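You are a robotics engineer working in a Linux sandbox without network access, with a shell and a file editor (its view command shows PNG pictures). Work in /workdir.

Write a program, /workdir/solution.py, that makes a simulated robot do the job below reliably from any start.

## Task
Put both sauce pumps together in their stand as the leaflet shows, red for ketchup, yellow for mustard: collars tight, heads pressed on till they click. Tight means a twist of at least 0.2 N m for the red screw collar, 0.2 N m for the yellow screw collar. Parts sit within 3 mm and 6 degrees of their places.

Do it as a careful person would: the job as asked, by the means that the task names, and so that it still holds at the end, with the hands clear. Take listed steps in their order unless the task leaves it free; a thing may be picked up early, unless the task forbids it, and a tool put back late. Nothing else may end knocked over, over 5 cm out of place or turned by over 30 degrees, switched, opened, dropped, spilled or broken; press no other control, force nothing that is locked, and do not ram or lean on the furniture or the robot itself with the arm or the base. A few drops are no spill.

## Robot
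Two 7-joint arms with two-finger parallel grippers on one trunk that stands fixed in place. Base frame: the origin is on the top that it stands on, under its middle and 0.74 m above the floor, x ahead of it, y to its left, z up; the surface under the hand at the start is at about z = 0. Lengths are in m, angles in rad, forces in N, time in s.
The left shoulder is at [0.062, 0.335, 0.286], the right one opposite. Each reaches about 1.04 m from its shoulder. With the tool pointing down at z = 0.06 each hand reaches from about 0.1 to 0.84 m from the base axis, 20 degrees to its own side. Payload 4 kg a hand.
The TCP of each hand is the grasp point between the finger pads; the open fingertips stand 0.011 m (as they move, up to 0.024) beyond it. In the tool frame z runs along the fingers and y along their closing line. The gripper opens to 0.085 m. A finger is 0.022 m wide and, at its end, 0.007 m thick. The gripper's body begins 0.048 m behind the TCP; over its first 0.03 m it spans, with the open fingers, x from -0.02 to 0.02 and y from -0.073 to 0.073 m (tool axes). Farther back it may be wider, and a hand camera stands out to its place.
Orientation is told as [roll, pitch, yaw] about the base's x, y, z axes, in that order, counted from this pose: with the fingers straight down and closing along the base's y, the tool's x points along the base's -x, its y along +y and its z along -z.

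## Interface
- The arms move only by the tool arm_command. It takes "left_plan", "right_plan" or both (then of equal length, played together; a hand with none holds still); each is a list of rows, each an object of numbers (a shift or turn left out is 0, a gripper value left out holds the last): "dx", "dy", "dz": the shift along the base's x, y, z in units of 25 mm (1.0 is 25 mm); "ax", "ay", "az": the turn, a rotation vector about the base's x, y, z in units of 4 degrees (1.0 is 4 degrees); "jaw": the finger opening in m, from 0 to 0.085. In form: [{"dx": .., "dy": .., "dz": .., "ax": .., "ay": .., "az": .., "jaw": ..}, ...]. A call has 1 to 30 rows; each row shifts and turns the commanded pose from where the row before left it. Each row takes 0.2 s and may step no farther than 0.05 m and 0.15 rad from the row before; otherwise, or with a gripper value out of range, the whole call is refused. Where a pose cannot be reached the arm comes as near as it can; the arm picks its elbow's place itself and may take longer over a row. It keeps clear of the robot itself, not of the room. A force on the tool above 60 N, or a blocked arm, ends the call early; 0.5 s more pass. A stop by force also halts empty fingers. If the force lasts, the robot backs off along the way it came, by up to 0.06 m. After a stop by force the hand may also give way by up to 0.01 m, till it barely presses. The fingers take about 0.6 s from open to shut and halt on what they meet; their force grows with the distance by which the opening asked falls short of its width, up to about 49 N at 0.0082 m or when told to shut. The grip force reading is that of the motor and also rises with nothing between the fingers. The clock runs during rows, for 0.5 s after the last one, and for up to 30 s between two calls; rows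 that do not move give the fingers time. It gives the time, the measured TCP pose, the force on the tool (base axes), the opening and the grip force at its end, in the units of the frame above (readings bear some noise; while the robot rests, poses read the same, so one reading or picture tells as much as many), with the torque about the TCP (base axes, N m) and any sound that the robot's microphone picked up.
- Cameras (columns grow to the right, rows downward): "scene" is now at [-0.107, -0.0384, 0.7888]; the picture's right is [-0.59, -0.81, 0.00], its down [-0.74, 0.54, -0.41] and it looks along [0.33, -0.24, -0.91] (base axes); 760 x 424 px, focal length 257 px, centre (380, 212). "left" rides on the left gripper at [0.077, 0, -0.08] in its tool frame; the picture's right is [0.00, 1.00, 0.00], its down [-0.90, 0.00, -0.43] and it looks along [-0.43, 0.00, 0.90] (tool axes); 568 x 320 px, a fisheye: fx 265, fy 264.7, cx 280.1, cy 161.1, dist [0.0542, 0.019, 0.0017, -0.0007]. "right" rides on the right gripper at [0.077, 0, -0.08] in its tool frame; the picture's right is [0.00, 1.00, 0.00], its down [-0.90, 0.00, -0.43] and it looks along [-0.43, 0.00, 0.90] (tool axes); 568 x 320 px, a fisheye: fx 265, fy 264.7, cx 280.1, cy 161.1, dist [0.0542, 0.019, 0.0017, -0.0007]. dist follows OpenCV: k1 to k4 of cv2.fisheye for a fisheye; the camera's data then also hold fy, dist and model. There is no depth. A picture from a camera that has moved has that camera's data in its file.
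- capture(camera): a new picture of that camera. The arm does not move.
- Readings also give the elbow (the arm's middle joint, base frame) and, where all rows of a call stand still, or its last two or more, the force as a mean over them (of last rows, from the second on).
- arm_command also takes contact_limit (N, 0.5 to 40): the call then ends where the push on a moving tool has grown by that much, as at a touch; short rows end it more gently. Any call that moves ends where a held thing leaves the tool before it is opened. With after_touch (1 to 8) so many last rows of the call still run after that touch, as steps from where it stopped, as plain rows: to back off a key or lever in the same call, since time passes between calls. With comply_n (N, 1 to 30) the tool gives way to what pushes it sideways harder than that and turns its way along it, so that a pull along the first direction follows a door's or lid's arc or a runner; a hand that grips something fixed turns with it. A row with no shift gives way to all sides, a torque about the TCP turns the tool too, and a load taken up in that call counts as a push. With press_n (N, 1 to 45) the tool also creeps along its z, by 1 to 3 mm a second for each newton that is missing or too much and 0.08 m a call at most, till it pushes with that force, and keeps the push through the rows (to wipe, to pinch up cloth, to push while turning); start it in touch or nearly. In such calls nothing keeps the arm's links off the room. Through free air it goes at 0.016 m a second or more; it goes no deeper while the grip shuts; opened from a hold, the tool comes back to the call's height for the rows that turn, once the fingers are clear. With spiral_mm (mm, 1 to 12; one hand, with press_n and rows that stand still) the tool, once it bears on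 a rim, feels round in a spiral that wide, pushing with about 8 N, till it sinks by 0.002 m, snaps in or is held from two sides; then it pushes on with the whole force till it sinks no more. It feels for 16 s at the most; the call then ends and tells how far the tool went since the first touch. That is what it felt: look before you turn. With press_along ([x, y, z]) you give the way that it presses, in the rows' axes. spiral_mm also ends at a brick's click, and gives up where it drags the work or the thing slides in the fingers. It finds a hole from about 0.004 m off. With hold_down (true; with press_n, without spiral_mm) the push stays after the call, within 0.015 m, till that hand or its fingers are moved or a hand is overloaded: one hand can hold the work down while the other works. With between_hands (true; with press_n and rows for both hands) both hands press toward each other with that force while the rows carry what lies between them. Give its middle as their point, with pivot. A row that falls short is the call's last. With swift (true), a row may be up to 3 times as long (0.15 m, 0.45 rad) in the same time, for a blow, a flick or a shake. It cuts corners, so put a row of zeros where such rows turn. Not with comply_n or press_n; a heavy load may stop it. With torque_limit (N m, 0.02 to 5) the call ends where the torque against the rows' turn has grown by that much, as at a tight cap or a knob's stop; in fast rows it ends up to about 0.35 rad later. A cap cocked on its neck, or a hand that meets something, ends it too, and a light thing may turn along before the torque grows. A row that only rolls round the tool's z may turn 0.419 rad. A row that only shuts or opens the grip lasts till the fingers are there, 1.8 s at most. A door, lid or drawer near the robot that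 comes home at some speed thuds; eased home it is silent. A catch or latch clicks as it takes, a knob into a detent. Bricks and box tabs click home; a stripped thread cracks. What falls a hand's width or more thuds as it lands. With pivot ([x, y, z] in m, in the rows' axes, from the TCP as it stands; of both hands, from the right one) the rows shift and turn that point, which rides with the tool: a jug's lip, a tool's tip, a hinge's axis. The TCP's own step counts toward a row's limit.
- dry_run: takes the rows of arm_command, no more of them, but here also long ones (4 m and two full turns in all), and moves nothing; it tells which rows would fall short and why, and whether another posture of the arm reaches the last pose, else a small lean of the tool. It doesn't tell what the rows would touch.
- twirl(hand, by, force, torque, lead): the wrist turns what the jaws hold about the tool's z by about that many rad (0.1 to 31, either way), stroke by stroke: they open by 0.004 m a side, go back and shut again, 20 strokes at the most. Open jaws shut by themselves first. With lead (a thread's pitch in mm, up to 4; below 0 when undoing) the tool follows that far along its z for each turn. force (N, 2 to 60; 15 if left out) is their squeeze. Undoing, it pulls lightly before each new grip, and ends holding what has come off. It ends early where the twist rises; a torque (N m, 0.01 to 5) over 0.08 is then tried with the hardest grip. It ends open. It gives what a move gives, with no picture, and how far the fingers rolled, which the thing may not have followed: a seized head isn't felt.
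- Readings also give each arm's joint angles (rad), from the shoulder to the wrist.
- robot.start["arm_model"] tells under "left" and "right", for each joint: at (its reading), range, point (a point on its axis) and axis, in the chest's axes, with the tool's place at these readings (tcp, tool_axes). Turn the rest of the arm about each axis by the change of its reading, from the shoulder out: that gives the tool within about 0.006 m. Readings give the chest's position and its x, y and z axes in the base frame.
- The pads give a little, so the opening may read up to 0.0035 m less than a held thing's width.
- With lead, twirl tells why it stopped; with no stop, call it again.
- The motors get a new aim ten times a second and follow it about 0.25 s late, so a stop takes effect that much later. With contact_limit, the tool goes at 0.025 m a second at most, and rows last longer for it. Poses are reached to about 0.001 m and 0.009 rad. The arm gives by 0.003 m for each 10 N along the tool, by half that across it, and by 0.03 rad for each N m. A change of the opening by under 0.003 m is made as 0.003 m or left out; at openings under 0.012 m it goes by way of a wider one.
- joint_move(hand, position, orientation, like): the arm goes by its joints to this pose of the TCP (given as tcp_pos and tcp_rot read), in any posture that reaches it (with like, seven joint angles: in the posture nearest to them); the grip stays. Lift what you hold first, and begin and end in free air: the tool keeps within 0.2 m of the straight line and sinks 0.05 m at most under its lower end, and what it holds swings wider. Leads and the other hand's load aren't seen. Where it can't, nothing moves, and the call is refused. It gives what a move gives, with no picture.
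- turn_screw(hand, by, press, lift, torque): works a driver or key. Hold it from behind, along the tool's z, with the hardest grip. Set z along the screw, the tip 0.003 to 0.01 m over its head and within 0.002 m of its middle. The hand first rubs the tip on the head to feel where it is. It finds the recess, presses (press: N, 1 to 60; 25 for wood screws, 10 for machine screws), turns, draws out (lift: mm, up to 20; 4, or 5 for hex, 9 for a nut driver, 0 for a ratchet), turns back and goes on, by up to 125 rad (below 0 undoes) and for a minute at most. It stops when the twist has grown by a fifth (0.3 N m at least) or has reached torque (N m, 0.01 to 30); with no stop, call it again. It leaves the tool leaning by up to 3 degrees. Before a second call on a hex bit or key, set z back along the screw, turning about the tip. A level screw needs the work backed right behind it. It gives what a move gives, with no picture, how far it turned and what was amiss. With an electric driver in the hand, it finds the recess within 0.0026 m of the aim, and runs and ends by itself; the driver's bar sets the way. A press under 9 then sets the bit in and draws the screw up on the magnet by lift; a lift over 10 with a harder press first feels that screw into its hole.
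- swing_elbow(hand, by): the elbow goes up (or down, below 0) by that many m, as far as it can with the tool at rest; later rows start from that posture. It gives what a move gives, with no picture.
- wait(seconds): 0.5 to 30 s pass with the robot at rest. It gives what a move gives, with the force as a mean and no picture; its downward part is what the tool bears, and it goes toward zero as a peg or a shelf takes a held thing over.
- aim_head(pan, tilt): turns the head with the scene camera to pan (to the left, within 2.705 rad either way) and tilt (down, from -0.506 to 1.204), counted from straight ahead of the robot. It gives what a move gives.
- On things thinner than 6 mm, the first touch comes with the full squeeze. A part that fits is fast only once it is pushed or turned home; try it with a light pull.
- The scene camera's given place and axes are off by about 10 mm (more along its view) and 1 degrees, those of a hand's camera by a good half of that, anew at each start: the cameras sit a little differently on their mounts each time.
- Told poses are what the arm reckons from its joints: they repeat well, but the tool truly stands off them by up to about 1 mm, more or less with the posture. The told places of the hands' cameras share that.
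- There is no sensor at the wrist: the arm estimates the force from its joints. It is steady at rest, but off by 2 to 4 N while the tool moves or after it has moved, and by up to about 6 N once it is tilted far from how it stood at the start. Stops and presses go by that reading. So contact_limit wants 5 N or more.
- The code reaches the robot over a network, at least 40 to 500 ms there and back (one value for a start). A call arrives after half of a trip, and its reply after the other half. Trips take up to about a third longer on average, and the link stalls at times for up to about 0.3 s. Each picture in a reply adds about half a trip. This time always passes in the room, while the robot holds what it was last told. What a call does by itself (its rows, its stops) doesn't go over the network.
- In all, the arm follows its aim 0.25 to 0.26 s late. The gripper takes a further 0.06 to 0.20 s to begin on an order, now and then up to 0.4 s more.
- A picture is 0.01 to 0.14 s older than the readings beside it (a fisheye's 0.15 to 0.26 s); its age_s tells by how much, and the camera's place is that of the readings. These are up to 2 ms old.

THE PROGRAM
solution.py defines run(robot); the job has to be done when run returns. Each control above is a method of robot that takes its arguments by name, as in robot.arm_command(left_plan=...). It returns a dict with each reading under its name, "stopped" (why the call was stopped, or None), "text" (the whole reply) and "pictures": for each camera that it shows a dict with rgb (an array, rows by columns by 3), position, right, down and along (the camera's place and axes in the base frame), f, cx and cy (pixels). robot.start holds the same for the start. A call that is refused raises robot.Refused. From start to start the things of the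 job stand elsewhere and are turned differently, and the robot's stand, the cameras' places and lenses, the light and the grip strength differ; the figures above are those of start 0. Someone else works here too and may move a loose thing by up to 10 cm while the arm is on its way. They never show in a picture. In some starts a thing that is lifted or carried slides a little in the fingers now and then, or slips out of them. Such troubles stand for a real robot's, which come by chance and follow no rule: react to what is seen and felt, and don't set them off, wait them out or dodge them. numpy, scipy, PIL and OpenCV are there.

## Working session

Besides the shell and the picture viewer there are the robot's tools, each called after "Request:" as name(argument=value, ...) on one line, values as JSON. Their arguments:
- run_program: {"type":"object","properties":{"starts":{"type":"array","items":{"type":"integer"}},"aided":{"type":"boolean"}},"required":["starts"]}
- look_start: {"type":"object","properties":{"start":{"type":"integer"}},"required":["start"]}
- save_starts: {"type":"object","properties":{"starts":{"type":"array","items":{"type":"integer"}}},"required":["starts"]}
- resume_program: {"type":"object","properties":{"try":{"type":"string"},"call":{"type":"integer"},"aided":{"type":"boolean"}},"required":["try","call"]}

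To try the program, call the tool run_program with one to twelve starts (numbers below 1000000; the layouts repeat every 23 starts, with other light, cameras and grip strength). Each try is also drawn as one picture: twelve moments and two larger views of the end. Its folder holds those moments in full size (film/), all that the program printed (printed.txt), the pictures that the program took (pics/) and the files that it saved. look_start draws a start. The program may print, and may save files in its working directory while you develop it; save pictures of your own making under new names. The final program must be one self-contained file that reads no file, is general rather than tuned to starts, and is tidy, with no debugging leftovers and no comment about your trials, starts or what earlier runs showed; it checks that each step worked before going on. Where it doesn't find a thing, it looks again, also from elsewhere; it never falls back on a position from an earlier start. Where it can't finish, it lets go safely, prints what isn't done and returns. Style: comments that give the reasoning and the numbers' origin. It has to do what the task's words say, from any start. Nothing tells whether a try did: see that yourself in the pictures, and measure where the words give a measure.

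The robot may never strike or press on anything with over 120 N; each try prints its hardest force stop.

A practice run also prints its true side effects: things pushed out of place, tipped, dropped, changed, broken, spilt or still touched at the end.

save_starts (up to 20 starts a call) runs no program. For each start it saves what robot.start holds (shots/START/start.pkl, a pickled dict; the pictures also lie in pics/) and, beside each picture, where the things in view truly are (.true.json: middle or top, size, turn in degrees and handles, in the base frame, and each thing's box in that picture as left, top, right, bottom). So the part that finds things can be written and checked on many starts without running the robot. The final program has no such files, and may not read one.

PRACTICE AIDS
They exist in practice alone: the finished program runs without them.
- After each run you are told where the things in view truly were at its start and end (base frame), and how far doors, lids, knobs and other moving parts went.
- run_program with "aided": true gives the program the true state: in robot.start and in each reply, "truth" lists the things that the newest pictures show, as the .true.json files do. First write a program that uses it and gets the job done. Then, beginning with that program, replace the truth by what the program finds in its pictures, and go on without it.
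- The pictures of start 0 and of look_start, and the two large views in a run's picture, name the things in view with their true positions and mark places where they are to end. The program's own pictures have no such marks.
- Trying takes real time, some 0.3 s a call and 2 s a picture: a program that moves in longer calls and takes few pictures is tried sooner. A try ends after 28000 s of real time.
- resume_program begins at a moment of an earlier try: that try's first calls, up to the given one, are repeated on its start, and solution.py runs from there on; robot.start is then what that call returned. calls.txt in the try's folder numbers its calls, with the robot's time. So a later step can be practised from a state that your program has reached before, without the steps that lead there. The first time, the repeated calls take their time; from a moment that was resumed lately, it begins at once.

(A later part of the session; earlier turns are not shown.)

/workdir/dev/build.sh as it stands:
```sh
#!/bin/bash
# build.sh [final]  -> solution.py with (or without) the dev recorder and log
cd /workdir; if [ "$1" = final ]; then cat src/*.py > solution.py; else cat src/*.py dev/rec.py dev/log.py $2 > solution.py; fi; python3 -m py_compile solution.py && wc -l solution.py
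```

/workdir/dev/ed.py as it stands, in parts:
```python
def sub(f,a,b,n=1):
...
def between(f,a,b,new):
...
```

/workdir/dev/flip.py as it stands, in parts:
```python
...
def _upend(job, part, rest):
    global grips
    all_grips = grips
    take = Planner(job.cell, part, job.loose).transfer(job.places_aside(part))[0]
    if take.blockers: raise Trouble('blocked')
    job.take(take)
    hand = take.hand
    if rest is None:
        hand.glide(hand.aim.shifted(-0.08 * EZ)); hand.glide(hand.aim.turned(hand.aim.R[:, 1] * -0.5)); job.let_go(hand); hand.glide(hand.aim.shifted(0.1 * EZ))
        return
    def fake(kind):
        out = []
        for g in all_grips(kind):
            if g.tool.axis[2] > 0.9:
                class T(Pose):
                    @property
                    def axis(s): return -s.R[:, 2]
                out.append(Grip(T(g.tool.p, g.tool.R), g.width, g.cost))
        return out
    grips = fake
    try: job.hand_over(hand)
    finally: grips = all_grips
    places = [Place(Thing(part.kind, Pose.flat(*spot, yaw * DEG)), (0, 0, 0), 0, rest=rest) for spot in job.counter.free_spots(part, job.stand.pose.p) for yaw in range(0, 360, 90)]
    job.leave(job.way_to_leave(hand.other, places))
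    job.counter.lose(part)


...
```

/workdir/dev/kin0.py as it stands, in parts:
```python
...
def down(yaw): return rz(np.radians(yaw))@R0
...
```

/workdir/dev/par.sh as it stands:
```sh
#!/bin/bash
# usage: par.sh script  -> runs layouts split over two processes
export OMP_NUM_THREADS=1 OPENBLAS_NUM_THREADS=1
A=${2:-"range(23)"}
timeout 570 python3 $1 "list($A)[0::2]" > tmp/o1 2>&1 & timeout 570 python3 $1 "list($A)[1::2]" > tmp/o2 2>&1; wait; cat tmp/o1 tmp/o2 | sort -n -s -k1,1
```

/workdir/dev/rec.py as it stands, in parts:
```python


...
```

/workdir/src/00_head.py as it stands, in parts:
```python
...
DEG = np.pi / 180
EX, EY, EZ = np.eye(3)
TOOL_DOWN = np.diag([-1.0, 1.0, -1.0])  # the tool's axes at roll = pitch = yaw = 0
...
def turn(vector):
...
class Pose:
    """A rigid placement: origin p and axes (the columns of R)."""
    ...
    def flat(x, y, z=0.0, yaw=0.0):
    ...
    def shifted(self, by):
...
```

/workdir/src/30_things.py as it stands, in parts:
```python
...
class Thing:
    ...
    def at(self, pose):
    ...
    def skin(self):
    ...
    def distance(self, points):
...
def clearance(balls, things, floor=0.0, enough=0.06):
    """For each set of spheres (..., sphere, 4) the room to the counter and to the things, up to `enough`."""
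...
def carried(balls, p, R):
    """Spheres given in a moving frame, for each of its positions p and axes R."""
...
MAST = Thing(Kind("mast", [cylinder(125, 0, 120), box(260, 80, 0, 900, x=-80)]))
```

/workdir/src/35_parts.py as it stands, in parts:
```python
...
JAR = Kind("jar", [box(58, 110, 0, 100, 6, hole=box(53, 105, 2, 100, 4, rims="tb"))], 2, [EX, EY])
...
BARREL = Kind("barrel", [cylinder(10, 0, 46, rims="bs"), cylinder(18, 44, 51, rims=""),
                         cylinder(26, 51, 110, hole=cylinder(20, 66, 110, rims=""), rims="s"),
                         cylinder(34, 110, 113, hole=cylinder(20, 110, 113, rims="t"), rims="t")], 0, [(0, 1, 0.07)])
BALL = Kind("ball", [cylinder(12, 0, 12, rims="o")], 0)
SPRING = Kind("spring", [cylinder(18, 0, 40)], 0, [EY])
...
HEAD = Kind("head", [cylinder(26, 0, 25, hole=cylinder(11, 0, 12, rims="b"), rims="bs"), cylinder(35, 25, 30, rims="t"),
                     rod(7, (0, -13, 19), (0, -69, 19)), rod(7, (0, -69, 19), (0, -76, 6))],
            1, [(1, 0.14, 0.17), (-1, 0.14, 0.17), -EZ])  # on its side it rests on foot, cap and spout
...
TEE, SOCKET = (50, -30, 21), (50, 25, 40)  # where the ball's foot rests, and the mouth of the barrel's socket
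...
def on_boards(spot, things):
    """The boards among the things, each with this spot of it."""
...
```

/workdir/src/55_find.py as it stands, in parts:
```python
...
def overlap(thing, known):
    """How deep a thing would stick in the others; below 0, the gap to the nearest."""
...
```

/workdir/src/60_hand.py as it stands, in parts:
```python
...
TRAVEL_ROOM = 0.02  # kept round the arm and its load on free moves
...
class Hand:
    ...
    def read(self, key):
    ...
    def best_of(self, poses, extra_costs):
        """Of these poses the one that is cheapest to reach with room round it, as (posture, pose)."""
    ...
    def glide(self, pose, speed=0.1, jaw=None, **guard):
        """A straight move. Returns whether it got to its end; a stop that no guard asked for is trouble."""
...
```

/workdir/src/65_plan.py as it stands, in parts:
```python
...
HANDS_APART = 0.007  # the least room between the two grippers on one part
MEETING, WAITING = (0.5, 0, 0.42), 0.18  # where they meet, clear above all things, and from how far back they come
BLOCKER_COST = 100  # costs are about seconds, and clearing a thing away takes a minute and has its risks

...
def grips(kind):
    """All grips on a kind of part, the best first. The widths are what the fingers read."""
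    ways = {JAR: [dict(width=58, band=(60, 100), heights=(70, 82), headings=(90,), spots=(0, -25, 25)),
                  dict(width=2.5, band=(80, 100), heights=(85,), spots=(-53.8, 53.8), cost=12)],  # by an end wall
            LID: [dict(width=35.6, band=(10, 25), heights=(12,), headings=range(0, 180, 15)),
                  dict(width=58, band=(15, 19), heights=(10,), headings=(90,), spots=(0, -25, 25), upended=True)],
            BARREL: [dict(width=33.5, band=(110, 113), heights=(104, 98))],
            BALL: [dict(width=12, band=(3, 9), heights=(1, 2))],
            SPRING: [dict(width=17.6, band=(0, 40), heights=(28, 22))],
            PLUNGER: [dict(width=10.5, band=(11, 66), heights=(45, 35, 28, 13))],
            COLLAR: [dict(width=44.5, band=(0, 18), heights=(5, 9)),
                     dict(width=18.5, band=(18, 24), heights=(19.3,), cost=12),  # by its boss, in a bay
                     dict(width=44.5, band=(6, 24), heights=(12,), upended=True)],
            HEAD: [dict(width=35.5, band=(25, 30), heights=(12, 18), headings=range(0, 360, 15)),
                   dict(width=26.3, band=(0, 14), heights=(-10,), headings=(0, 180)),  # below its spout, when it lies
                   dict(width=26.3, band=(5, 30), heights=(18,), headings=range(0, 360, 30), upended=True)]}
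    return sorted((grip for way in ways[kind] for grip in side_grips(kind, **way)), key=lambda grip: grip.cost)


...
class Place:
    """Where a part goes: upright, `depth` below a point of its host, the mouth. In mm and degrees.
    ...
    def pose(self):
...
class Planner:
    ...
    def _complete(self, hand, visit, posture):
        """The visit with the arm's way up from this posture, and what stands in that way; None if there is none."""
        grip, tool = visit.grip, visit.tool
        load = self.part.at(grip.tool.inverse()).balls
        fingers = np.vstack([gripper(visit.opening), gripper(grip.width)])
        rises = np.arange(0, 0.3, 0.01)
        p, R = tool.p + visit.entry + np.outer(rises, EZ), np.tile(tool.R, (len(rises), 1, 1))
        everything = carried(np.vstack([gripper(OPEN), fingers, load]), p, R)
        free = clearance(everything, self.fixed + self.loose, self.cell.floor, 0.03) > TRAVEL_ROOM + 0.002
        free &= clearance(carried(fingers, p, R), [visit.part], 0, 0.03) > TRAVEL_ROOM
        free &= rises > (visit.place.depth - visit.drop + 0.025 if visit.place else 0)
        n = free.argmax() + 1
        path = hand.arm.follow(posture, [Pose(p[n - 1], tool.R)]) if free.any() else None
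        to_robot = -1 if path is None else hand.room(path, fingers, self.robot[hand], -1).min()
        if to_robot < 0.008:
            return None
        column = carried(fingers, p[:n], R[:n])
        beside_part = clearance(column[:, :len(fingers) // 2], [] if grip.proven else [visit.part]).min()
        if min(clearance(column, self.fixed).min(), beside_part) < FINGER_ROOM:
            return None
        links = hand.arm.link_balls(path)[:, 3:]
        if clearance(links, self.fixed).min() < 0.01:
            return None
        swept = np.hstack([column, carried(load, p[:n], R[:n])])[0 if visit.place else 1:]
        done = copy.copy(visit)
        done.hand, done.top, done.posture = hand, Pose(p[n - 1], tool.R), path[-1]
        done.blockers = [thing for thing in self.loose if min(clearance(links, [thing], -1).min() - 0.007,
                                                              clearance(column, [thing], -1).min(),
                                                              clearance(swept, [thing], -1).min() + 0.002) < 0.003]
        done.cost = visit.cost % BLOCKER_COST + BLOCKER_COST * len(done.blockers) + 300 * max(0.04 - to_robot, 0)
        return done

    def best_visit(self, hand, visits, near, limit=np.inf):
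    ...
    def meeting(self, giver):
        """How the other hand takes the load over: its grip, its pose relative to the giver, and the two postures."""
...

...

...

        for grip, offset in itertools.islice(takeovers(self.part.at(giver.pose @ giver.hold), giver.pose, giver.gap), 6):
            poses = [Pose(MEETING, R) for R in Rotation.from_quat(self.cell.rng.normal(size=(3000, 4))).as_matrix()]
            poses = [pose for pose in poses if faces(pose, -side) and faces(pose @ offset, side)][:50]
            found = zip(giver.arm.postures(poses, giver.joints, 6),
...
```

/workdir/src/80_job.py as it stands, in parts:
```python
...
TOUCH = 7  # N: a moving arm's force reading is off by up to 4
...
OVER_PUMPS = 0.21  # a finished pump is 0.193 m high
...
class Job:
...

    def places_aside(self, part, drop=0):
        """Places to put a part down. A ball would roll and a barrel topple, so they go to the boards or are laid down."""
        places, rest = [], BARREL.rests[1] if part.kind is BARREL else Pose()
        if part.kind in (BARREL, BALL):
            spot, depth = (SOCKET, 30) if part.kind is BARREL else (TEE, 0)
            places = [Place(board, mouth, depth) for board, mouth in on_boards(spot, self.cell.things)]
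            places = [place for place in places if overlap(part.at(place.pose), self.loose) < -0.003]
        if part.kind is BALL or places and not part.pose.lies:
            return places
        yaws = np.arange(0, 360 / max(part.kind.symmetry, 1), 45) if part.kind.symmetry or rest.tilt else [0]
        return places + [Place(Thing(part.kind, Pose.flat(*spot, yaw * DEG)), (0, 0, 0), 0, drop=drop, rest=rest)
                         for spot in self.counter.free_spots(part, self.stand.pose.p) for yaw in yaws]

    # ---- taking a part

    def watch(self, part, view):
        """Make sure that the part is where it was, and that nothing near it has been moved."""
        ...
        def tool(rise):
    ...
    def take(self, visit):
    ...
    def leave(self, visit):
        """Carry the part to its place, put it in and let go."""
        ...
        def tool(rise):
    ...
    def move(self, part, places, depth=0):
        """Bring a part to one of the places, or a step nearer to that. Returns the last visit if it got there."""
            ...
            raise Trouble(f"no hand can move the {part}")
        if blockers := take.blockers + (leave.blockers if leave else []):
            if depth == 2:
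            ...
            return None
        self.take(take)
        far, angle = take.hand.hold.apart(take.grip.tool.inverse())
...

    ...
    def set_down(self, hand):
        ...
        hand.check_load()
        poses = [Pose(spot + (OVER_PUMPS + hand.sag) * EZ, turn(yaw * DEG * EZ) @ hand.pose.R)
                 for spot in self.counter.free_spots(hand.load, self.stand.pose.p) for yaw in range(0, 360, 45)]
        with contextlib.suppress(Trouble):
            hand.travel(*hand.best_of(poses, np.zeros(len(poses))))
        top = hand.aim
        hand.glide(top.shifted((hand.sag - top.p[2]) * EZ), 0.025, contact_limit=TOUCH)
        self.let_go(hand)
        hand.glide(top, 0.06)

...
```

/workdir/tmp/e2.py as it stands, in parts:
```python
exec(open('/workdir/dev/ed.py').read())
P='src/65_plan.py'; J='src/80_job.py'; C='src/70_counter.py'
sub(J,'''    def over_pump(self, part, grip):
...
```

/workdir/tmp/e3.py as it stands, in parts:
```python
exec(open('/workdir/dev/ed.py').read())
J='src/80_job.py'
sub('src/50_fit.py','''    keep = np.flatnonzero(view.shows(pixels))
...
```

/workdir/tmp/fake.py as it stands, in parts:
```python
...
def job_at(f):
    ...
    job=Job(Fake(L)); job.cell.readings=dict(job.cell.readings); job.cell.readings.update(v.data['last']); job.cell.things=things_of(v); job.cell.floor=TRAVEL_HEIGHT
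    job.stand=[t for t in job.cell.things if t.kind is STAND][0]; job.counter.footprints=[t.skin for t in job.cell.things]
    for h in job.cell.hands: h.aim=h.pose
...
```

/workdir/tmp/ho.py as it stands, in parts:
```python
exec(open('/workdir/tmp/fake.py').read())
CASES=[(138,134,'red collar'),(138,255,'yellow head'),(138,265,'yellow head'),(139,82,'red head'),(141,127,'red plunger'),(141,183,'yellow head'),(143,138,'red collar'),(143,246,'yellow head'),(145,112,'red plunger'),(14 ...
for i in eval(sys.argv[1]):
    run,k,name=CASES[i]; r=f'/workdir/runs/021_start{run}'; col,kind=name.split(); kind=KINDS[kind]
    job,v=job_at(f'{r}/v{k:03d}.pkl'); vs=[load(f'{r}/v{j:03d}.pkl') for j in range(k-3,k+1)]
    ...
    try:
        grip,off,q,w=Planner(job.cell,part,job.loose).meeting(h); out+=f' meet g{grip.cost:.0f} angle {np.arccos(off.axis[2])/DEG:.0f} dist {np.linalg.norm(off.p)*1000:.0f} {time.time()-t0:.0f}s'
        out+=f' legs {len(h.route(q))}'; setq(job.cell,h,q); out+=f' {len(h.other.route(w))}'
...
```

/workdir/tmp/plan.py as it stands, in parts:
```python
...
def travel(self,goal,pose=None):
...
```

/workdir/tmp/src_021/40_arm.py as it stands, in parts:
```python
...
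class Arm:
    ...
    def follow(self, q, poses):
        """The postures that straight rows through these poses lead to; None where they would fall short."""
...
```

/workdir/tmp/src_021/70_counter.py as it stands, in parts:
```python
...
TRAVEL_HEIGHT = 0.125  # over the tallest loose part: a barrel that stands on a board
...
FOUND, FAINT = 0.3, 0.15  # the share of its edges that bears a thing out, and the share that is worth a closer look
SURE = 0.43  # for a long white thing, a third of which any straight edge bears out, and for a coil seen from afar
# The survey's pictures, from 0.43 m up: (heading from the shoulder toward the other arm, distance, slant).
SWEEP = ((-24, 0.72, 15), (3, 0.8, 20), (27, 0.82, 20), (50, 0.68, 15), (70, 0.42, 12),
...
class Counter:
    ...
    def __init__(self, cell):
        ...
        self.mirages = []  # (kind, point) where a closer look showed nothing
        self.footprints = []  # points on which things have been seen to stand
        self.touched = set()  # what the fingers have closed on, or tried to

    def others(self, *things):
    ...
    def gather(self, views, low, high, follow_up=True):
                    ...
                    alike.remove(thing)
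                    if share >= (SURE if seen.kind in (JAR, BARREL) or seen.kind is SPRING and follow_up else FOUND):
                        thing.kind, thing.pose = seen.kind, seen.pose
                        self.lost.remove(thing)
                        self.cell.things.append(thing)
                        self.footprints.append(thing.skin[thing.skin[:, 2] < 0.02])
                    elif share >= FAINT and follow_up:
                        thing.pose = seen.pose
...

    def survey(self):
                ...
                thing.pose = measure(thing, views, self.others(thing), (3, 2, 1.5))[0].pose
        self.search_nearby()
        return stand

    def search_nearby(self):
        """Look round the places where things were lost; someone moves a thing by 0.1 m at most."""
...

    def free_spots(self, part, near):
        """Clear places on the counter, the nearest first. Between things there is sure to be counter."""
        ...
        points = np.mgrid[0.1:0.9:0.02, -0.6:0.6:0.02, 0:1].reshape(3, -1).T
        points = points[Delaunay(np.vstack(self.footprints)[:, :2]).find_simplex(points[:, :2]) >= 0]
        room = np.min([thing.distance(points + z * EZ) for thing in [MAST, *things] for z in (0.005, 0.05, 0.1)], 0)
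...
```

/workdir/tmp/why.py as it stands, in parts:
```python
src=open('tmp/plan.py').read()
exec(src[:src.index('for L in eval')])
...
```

```bash
cd /workdir; cat > tmp/e.py <<'E'
exec(open('dev/ed.py').read())
f='src/65_plan.py'
sub(f,'width=26.3','width=27.8',0)
sub(f,'''heights=(45, 35, 28, 13))],''','''heights=(45, 35, 28, 13)),
                      dict(width=10.5, band=(0, 55), heights=(30, 22), upended=True)],''')
sub(f,'''MEETING, WAITING = (0.5, 0, 0.42), 0.18  # where they meet, clear above all things, and from how far back they come
''','''MEETING = (0.45, -0.05, 0.42), (0.7, 0.05, 0.45)  # the corners of the space where they meet, clear above all things
WAITING = 0.16  # how far back along itself a tool is clear of the other arm's bulk
''')
sub(f,'''            poses = [Pose(MEETING, R) for R in Rotation.from_quat(self.cell.rng.normal(size=(3000, 4))).as_matrix()]
''','''            turns = Rotation.from_quat(self.cell.rng.normal(size=(3000, 4))).as_matrix()
            poses = [Pose(self.cell.rng.uniform(*MEETING), R) for R in turns]
''')
between(f,'        free = clearance(everything, self.fixed + self.loose','        if to_robot < 0.008:','''        free = clearance(everything, self.fixed + self.loose, -1, 0.03) > TRAVEL_ROOM + 0.002
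        free &= clearance(carried(fingers, p, R), [visit.part], 0, 0.03) > TRAVEL_ROOM
        free &= rises > (visit.place.depth - visit.drop + 0.025 if visit.place else 0)
        for floor, price in ((self.cell.floor, 0), (0.06, 15)):  # at full stretch the arm can't go straight up so far
            high = free & (clearance(everything, [], floor) > TRAVEL_ROOM + 0.002)
            n = high.argmax() + 1
            path = hand.arm.follow(posture, [Pose(p[n - 1], tool.R)]) if high.any() else None
            if path is not None:
                break
        else:
            return None
        to_robot = hand.room(path, fingers, self.robot[hand], -1).min()
''')
sub(f,'''        done.cost = visit.cost % BLOCKER_COST + BLOCKER_COST * len(done.blockers) + 300 * max(0.04 - to_robot, 0)
''','''        done.cost = visit.cost % BLOCKER_COST + BLOCKER_COST * len(done.blockers)
        done.cost += price + 300 * max(0.04 - to_robot, 0)
''')
f='src/70_counter.py'
between(f,'    def free_spots(',None,'''    def free_spots(self, part, near, hand):
        """Clear places on the counter that suit a hand, the best first. Between things there is sure to be counter."""
        points = np.mgrid[0.1:0.9:0.02, -0.6:0.6:0.02, 0:1].reshape(3, -1).T
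        hull = Delaunay(np.vstack(self.footprints)[:, :2])
        points = points[np.all([hull.find_simplex((points + 0.03 * way)[:, :2]) >= 0 for way in (EX, EY, -EX, -EY)], 0)]
        room = np.min([thing.distance(points + z * EZ) for thing in [MAST, *self.others(part)] for z in (0.005, 0.05, 0.1)], 0)
        room -= part.kind.radius if part.kind is BARREL else np.linalg.norm((part.kind.skin - part.kind.middle)[:, :2], axis=1).max()
        stretch = np.abs(np.linalg.norm((points - hand.arm.shoulder)[:, :2], axis=1) - 0.48)
        cost = np.linalg.norm(points - near, axis=1) + 4 * (stretch - 0.15).clip(0) - 6 * room.clip(None, 0.055)
        spots = []
        for point in points[np.argsort(cost)][room[np.argsort(cost)] > 0.005]:
            if len(spots) < 3 and all(np.linalg.norm(point - other) > 0.07 for other in [part.middle * [1, 1, 0], *spots]):
                spots.append(point)
        return spots
''')
sub(f,'''                        self.footprints.append(thing.skin[thing.skin[:, 2] < 0.02])
''','')
sub(f,'''        self.search_nearby()
        return stand
''','''        self.search_nearby()
        self.footprints = np.vstack([thing.skin[thing.skin[:, 2] < 0.02, :2] for thing in self.cell.things])
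        return stand
''')
sub(f,'Delaunay(np.vstack(self.footprints)[:, :2])','Delaunay(self.footprints)')
sub(f,'self.footprints = []  # points on which things have been seen to stand','self.footprints = None  # the points on which things stood at first')
sub(f,'''                    if share >= (SURE if seen.kind in (JAR, BARREL) or seen.kind is SPRING and follow_up else FOUND):
''','''                    doubtful = seen.kind in (JAR, BARREL, HEAD) or seen.kind is SPRING and follow_up
                    if share >= (SURE if doubtful else FOUND):
''')
sub(f,'''SURE = 0.43  # for a long white thing, a third of which any straight edge bears out, and for a coil seen from afar
''','''# More is asked where other things pass for it: a straight edge for a long white part, a collar for a head, and from
# afar any glitter for a spring.
SURE = 0.43
''')
f='src/80_job.py'
between(f,'    def places_aside(','    # ---- taking a part','''    def places_aside(self, part, drop=0):
        """Places to put a part down. A ball would roll and a barrel topple, so they go to the boards or lie down."""
        places, rest = [], part.kind.rests[part.kind is BARREL]
        if part.kind in (BARREL, BALL):
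            spot, depth = (SOCKET, 30) if part.kind is BARREL else (TEE, 0)
            places = [Place(board, mouth, depth) for board, mouth in on_boards(spot, self.cell.things)]
            places = [place for place in places if overlap(part.at(place.pose), self.loose) < -0.003]
        if part.kind is BALL or places and not part.pose.lies:
            return places
        hands = [hand for hand in self.cell.hands if hand.load is part] or self.cell.hands
        spots = {tuple(spot) for hand in hands for spot in self.counter.free_spots(part, self.stand.pose.p, hand)}
        yaws = np.arange(0, 360 / max(part.kind.symmetry, 1), 45) if part.kind.symmetry or rest.lies else [0]
        return places + [Place(Thing(part.kind, Pose.flat(*spot, yaw * DEG)), (0, 0, 0), 0, drop=drop, rest=rest)
                         for spot in sorted(spots) for yaw in yaws]

''')
between(f,'        if blockers := take','        self.take(take)','''        blockers = take.blockers + (leave.blockers if leave else [])
        if blockers and depth < 2:  # of two parts that are in each other's way, one has to be nudged
            self.move(blockers[0], self.places_aside(blockers[0]), depth + 1)
            return None
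''')
between(f,'        poses = [Pose(spot + (OVER_PUMPS + hand.sag)','        with contextlib.suppress(Trouble):\n            hand.travel(*hand.best_of(poses, np.zeros','''        R = hand.pose.R if hand.pose.axis[2] < -0.7 else TOOL_DOWN  # a level hand can't go down to the counter
        poses = [Pose(spot + (OVER_PUMPS + 0.12) * EZ, turn(yaw * DEG * EZ) @ R)
                 for spot in self.counter.free_spots(hand.load, self.stand.pose.p, hand) for yaw in range(0, 360, 45)]
''')
sub(f,'''        hand.glide(top.shifted((hand.sag - top.p[2]) * EZ), 0.025, contact_limit=TOUCH)
''','''        hand.glide(top.shifted((hand.sag + TRAVEL_HEIGHT - top.p[2]) * EZ), contact_limit=TOUCH)
        hand.glide(top.shifted((hand.sag - top.p[2]) * EZ), 0.025, contact_limit=TOUCH)
''') if 0 else None
sub('tmp/fake.py','job.counter.footprints=[t.skin for t in job.cell.things]','job.counter.footprints=np.vstack([t.skin[:,:2] for t in job.cell.things])',0)
sub('tmp/plan.py','job.counter.footprints=[t.skin for t in job.cell.things]','job.counter.footprints=np.vstack([t.skin[:,:2] for t in job.cell.things])',0)
sub('dev/flip.py','job.counter.free_spots(part, job.stand.pose.p)','job.counter.free_spots(part, job.stand.pose.p, hand.other)')
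sub('tmp/ho.py',"(138,205,'red lid')]","(138,205,'red lid'),(11,95,'red plunger'),(11,87,'yellow head')]")
sub('tmp/ho.py',"r=f'/workdir/runs/021_start{run}'","r=f'/workdir/runs/{21 if run>99 else 22:03d}_start{run}'")
sub('tmp/ho.py',"np.arccos(off.axis[2])","np.arccos(off.axis[2].clip(-1,1))")
E
python tmp/e.py; sed -n '/def set_down/,/def let_go/p' src/80_job.py; dev/par.sh tmp/ho.py "[0,1,2,4,8,9,10,13,14,15,16]"
```

```text
    def set_down(self, hand):
        """The last resort: leave the load on a free spot just as it is held, and see afterward how it lies."""
        hand.check_load()
        R = hand.pose.R if hand.pose.axis[2] < -0.7 else TOOL_DOWN  # a level hand can't go down to the counter
        poses = [Pose(spot + (OVER_PUMPS + 0.12) * EZ, turn(yaw * DEG * EZ) @ R)
                 for spot in self.counter.free_spots(hand.load, self.stand.pose.p, hand) for yaw in range(0, 360, 45)]
        with contextlib.suppress(Trouble):
            hand.travel(*hand.best_of(poses, np.zeros(len(poses))))
        top = hand.aim
        hand.glide(top.shifted((hand.sag - top.p[2]) * EZ), 0.025, contact_limit=TOUCH)
        self.let_go(hand)
        hand.glide(top, 0.06)

    def let_go(self, hand):
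0 138 red collar 0.83 tilt 180 aside None 0s take right lean 0 w44 c0 g1 [] 0s meet g1 angle 180 dist 38 1s legs 1 2
1 138 yellow head 0.79 tilt 80 aside [29, 60] 1s take right lean 9 w36 c0 g21 [] 1s meet g2 angle 75 dist 20 0s legs 1 1
2 138 yellow head 0.75 tilt 180 aside None 1s take right lean 0 w28 c0 g1 [] 0s meet g0 angle 180 dist 48 0s legs 1 2
4 141 red plunger 0.70 tilt 94 aside None 1s NO TAKE 1s
8 145 red plunger 0.76 tilt 94 aside None 1s take right lean 11 w10 c0 g19 [] 1s meet g0 angle 105 dist 54 0s legs 1 2
9 145 yellow head 0.82 tilt 80 aside [36, 45] 3s take left lean 10 w28 c0 g19 [] 6s meet g7 angle 77 dist 41 1s legs 2 1
10 153 red plunger 0.76 tilt 94 aside None 0s NO TAKE 2s
13 159 red head 0.82 tilt 80 aside [36, 45] 2s take right lean 10 w28 c0 g19 [] 6s meet g7 angle 77 dist 41 1s legs 2 2
14 138 red lid 0.81 tilt 180 aside None 0s take left lean 0 w58 c0 g0 [] 0s meet g1 angle 180 dist 40 0s legs 1 2
15 11 red plunger 0.44 tilt 94 aside None 0s take right lean 11 w10 c0 g19 [] 0s meet g0 angle 105 dist 54 0s legs 1 2
16 11 yellow head 0.84 tilt 80 aside [36, 45] 11s take left lean 9 w36 c100 g21 ['spring'] 7s meet g2 angle 75 dist 20 0s legs 2 1
```

```bash
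cd /workdir; dev/par.sh tmp/plan.py "[1,12]"; dev/build.sh dev; (OMP_NUM_THREADS=1 nice python3 tmp/det.py "range(23)" > tmp/det.out 2>&1 &)
```

```text
/workdir/tmp/plan.py:17: UserWarning: Gimbal lock detected. Setting third angle to zero since it is not possible to uniquely determine all angles.
  h=v.hand; h.travel(v.posture); p=h.load; h.load=None; p.pose=v.place.pose_near(v.tool@h.hold,p.kind); self.cell.things.append(p); h.cell.readings[h.name+'_finger_gap']=np.float64(.085)
1 barL>aside jarR30(g5)>30 jarR(c4) lidR15(g4)>15 lidR15(g4)>15 barR barR balR balR sprR15(g4)>15 sprR pluR4(g26)>90 pluR colR15(g4)>15 colR heaR heaL travel 203 cpu 99
12 colR(g15)>aside jarR30(g5)>30 jarR15>15 lidR lidL barL barR balR balR sprL45(c6)(g13)>45 sprR pluR pluR colR colR heaR heaL travel 149 cpu 35
2506 solution.py
```

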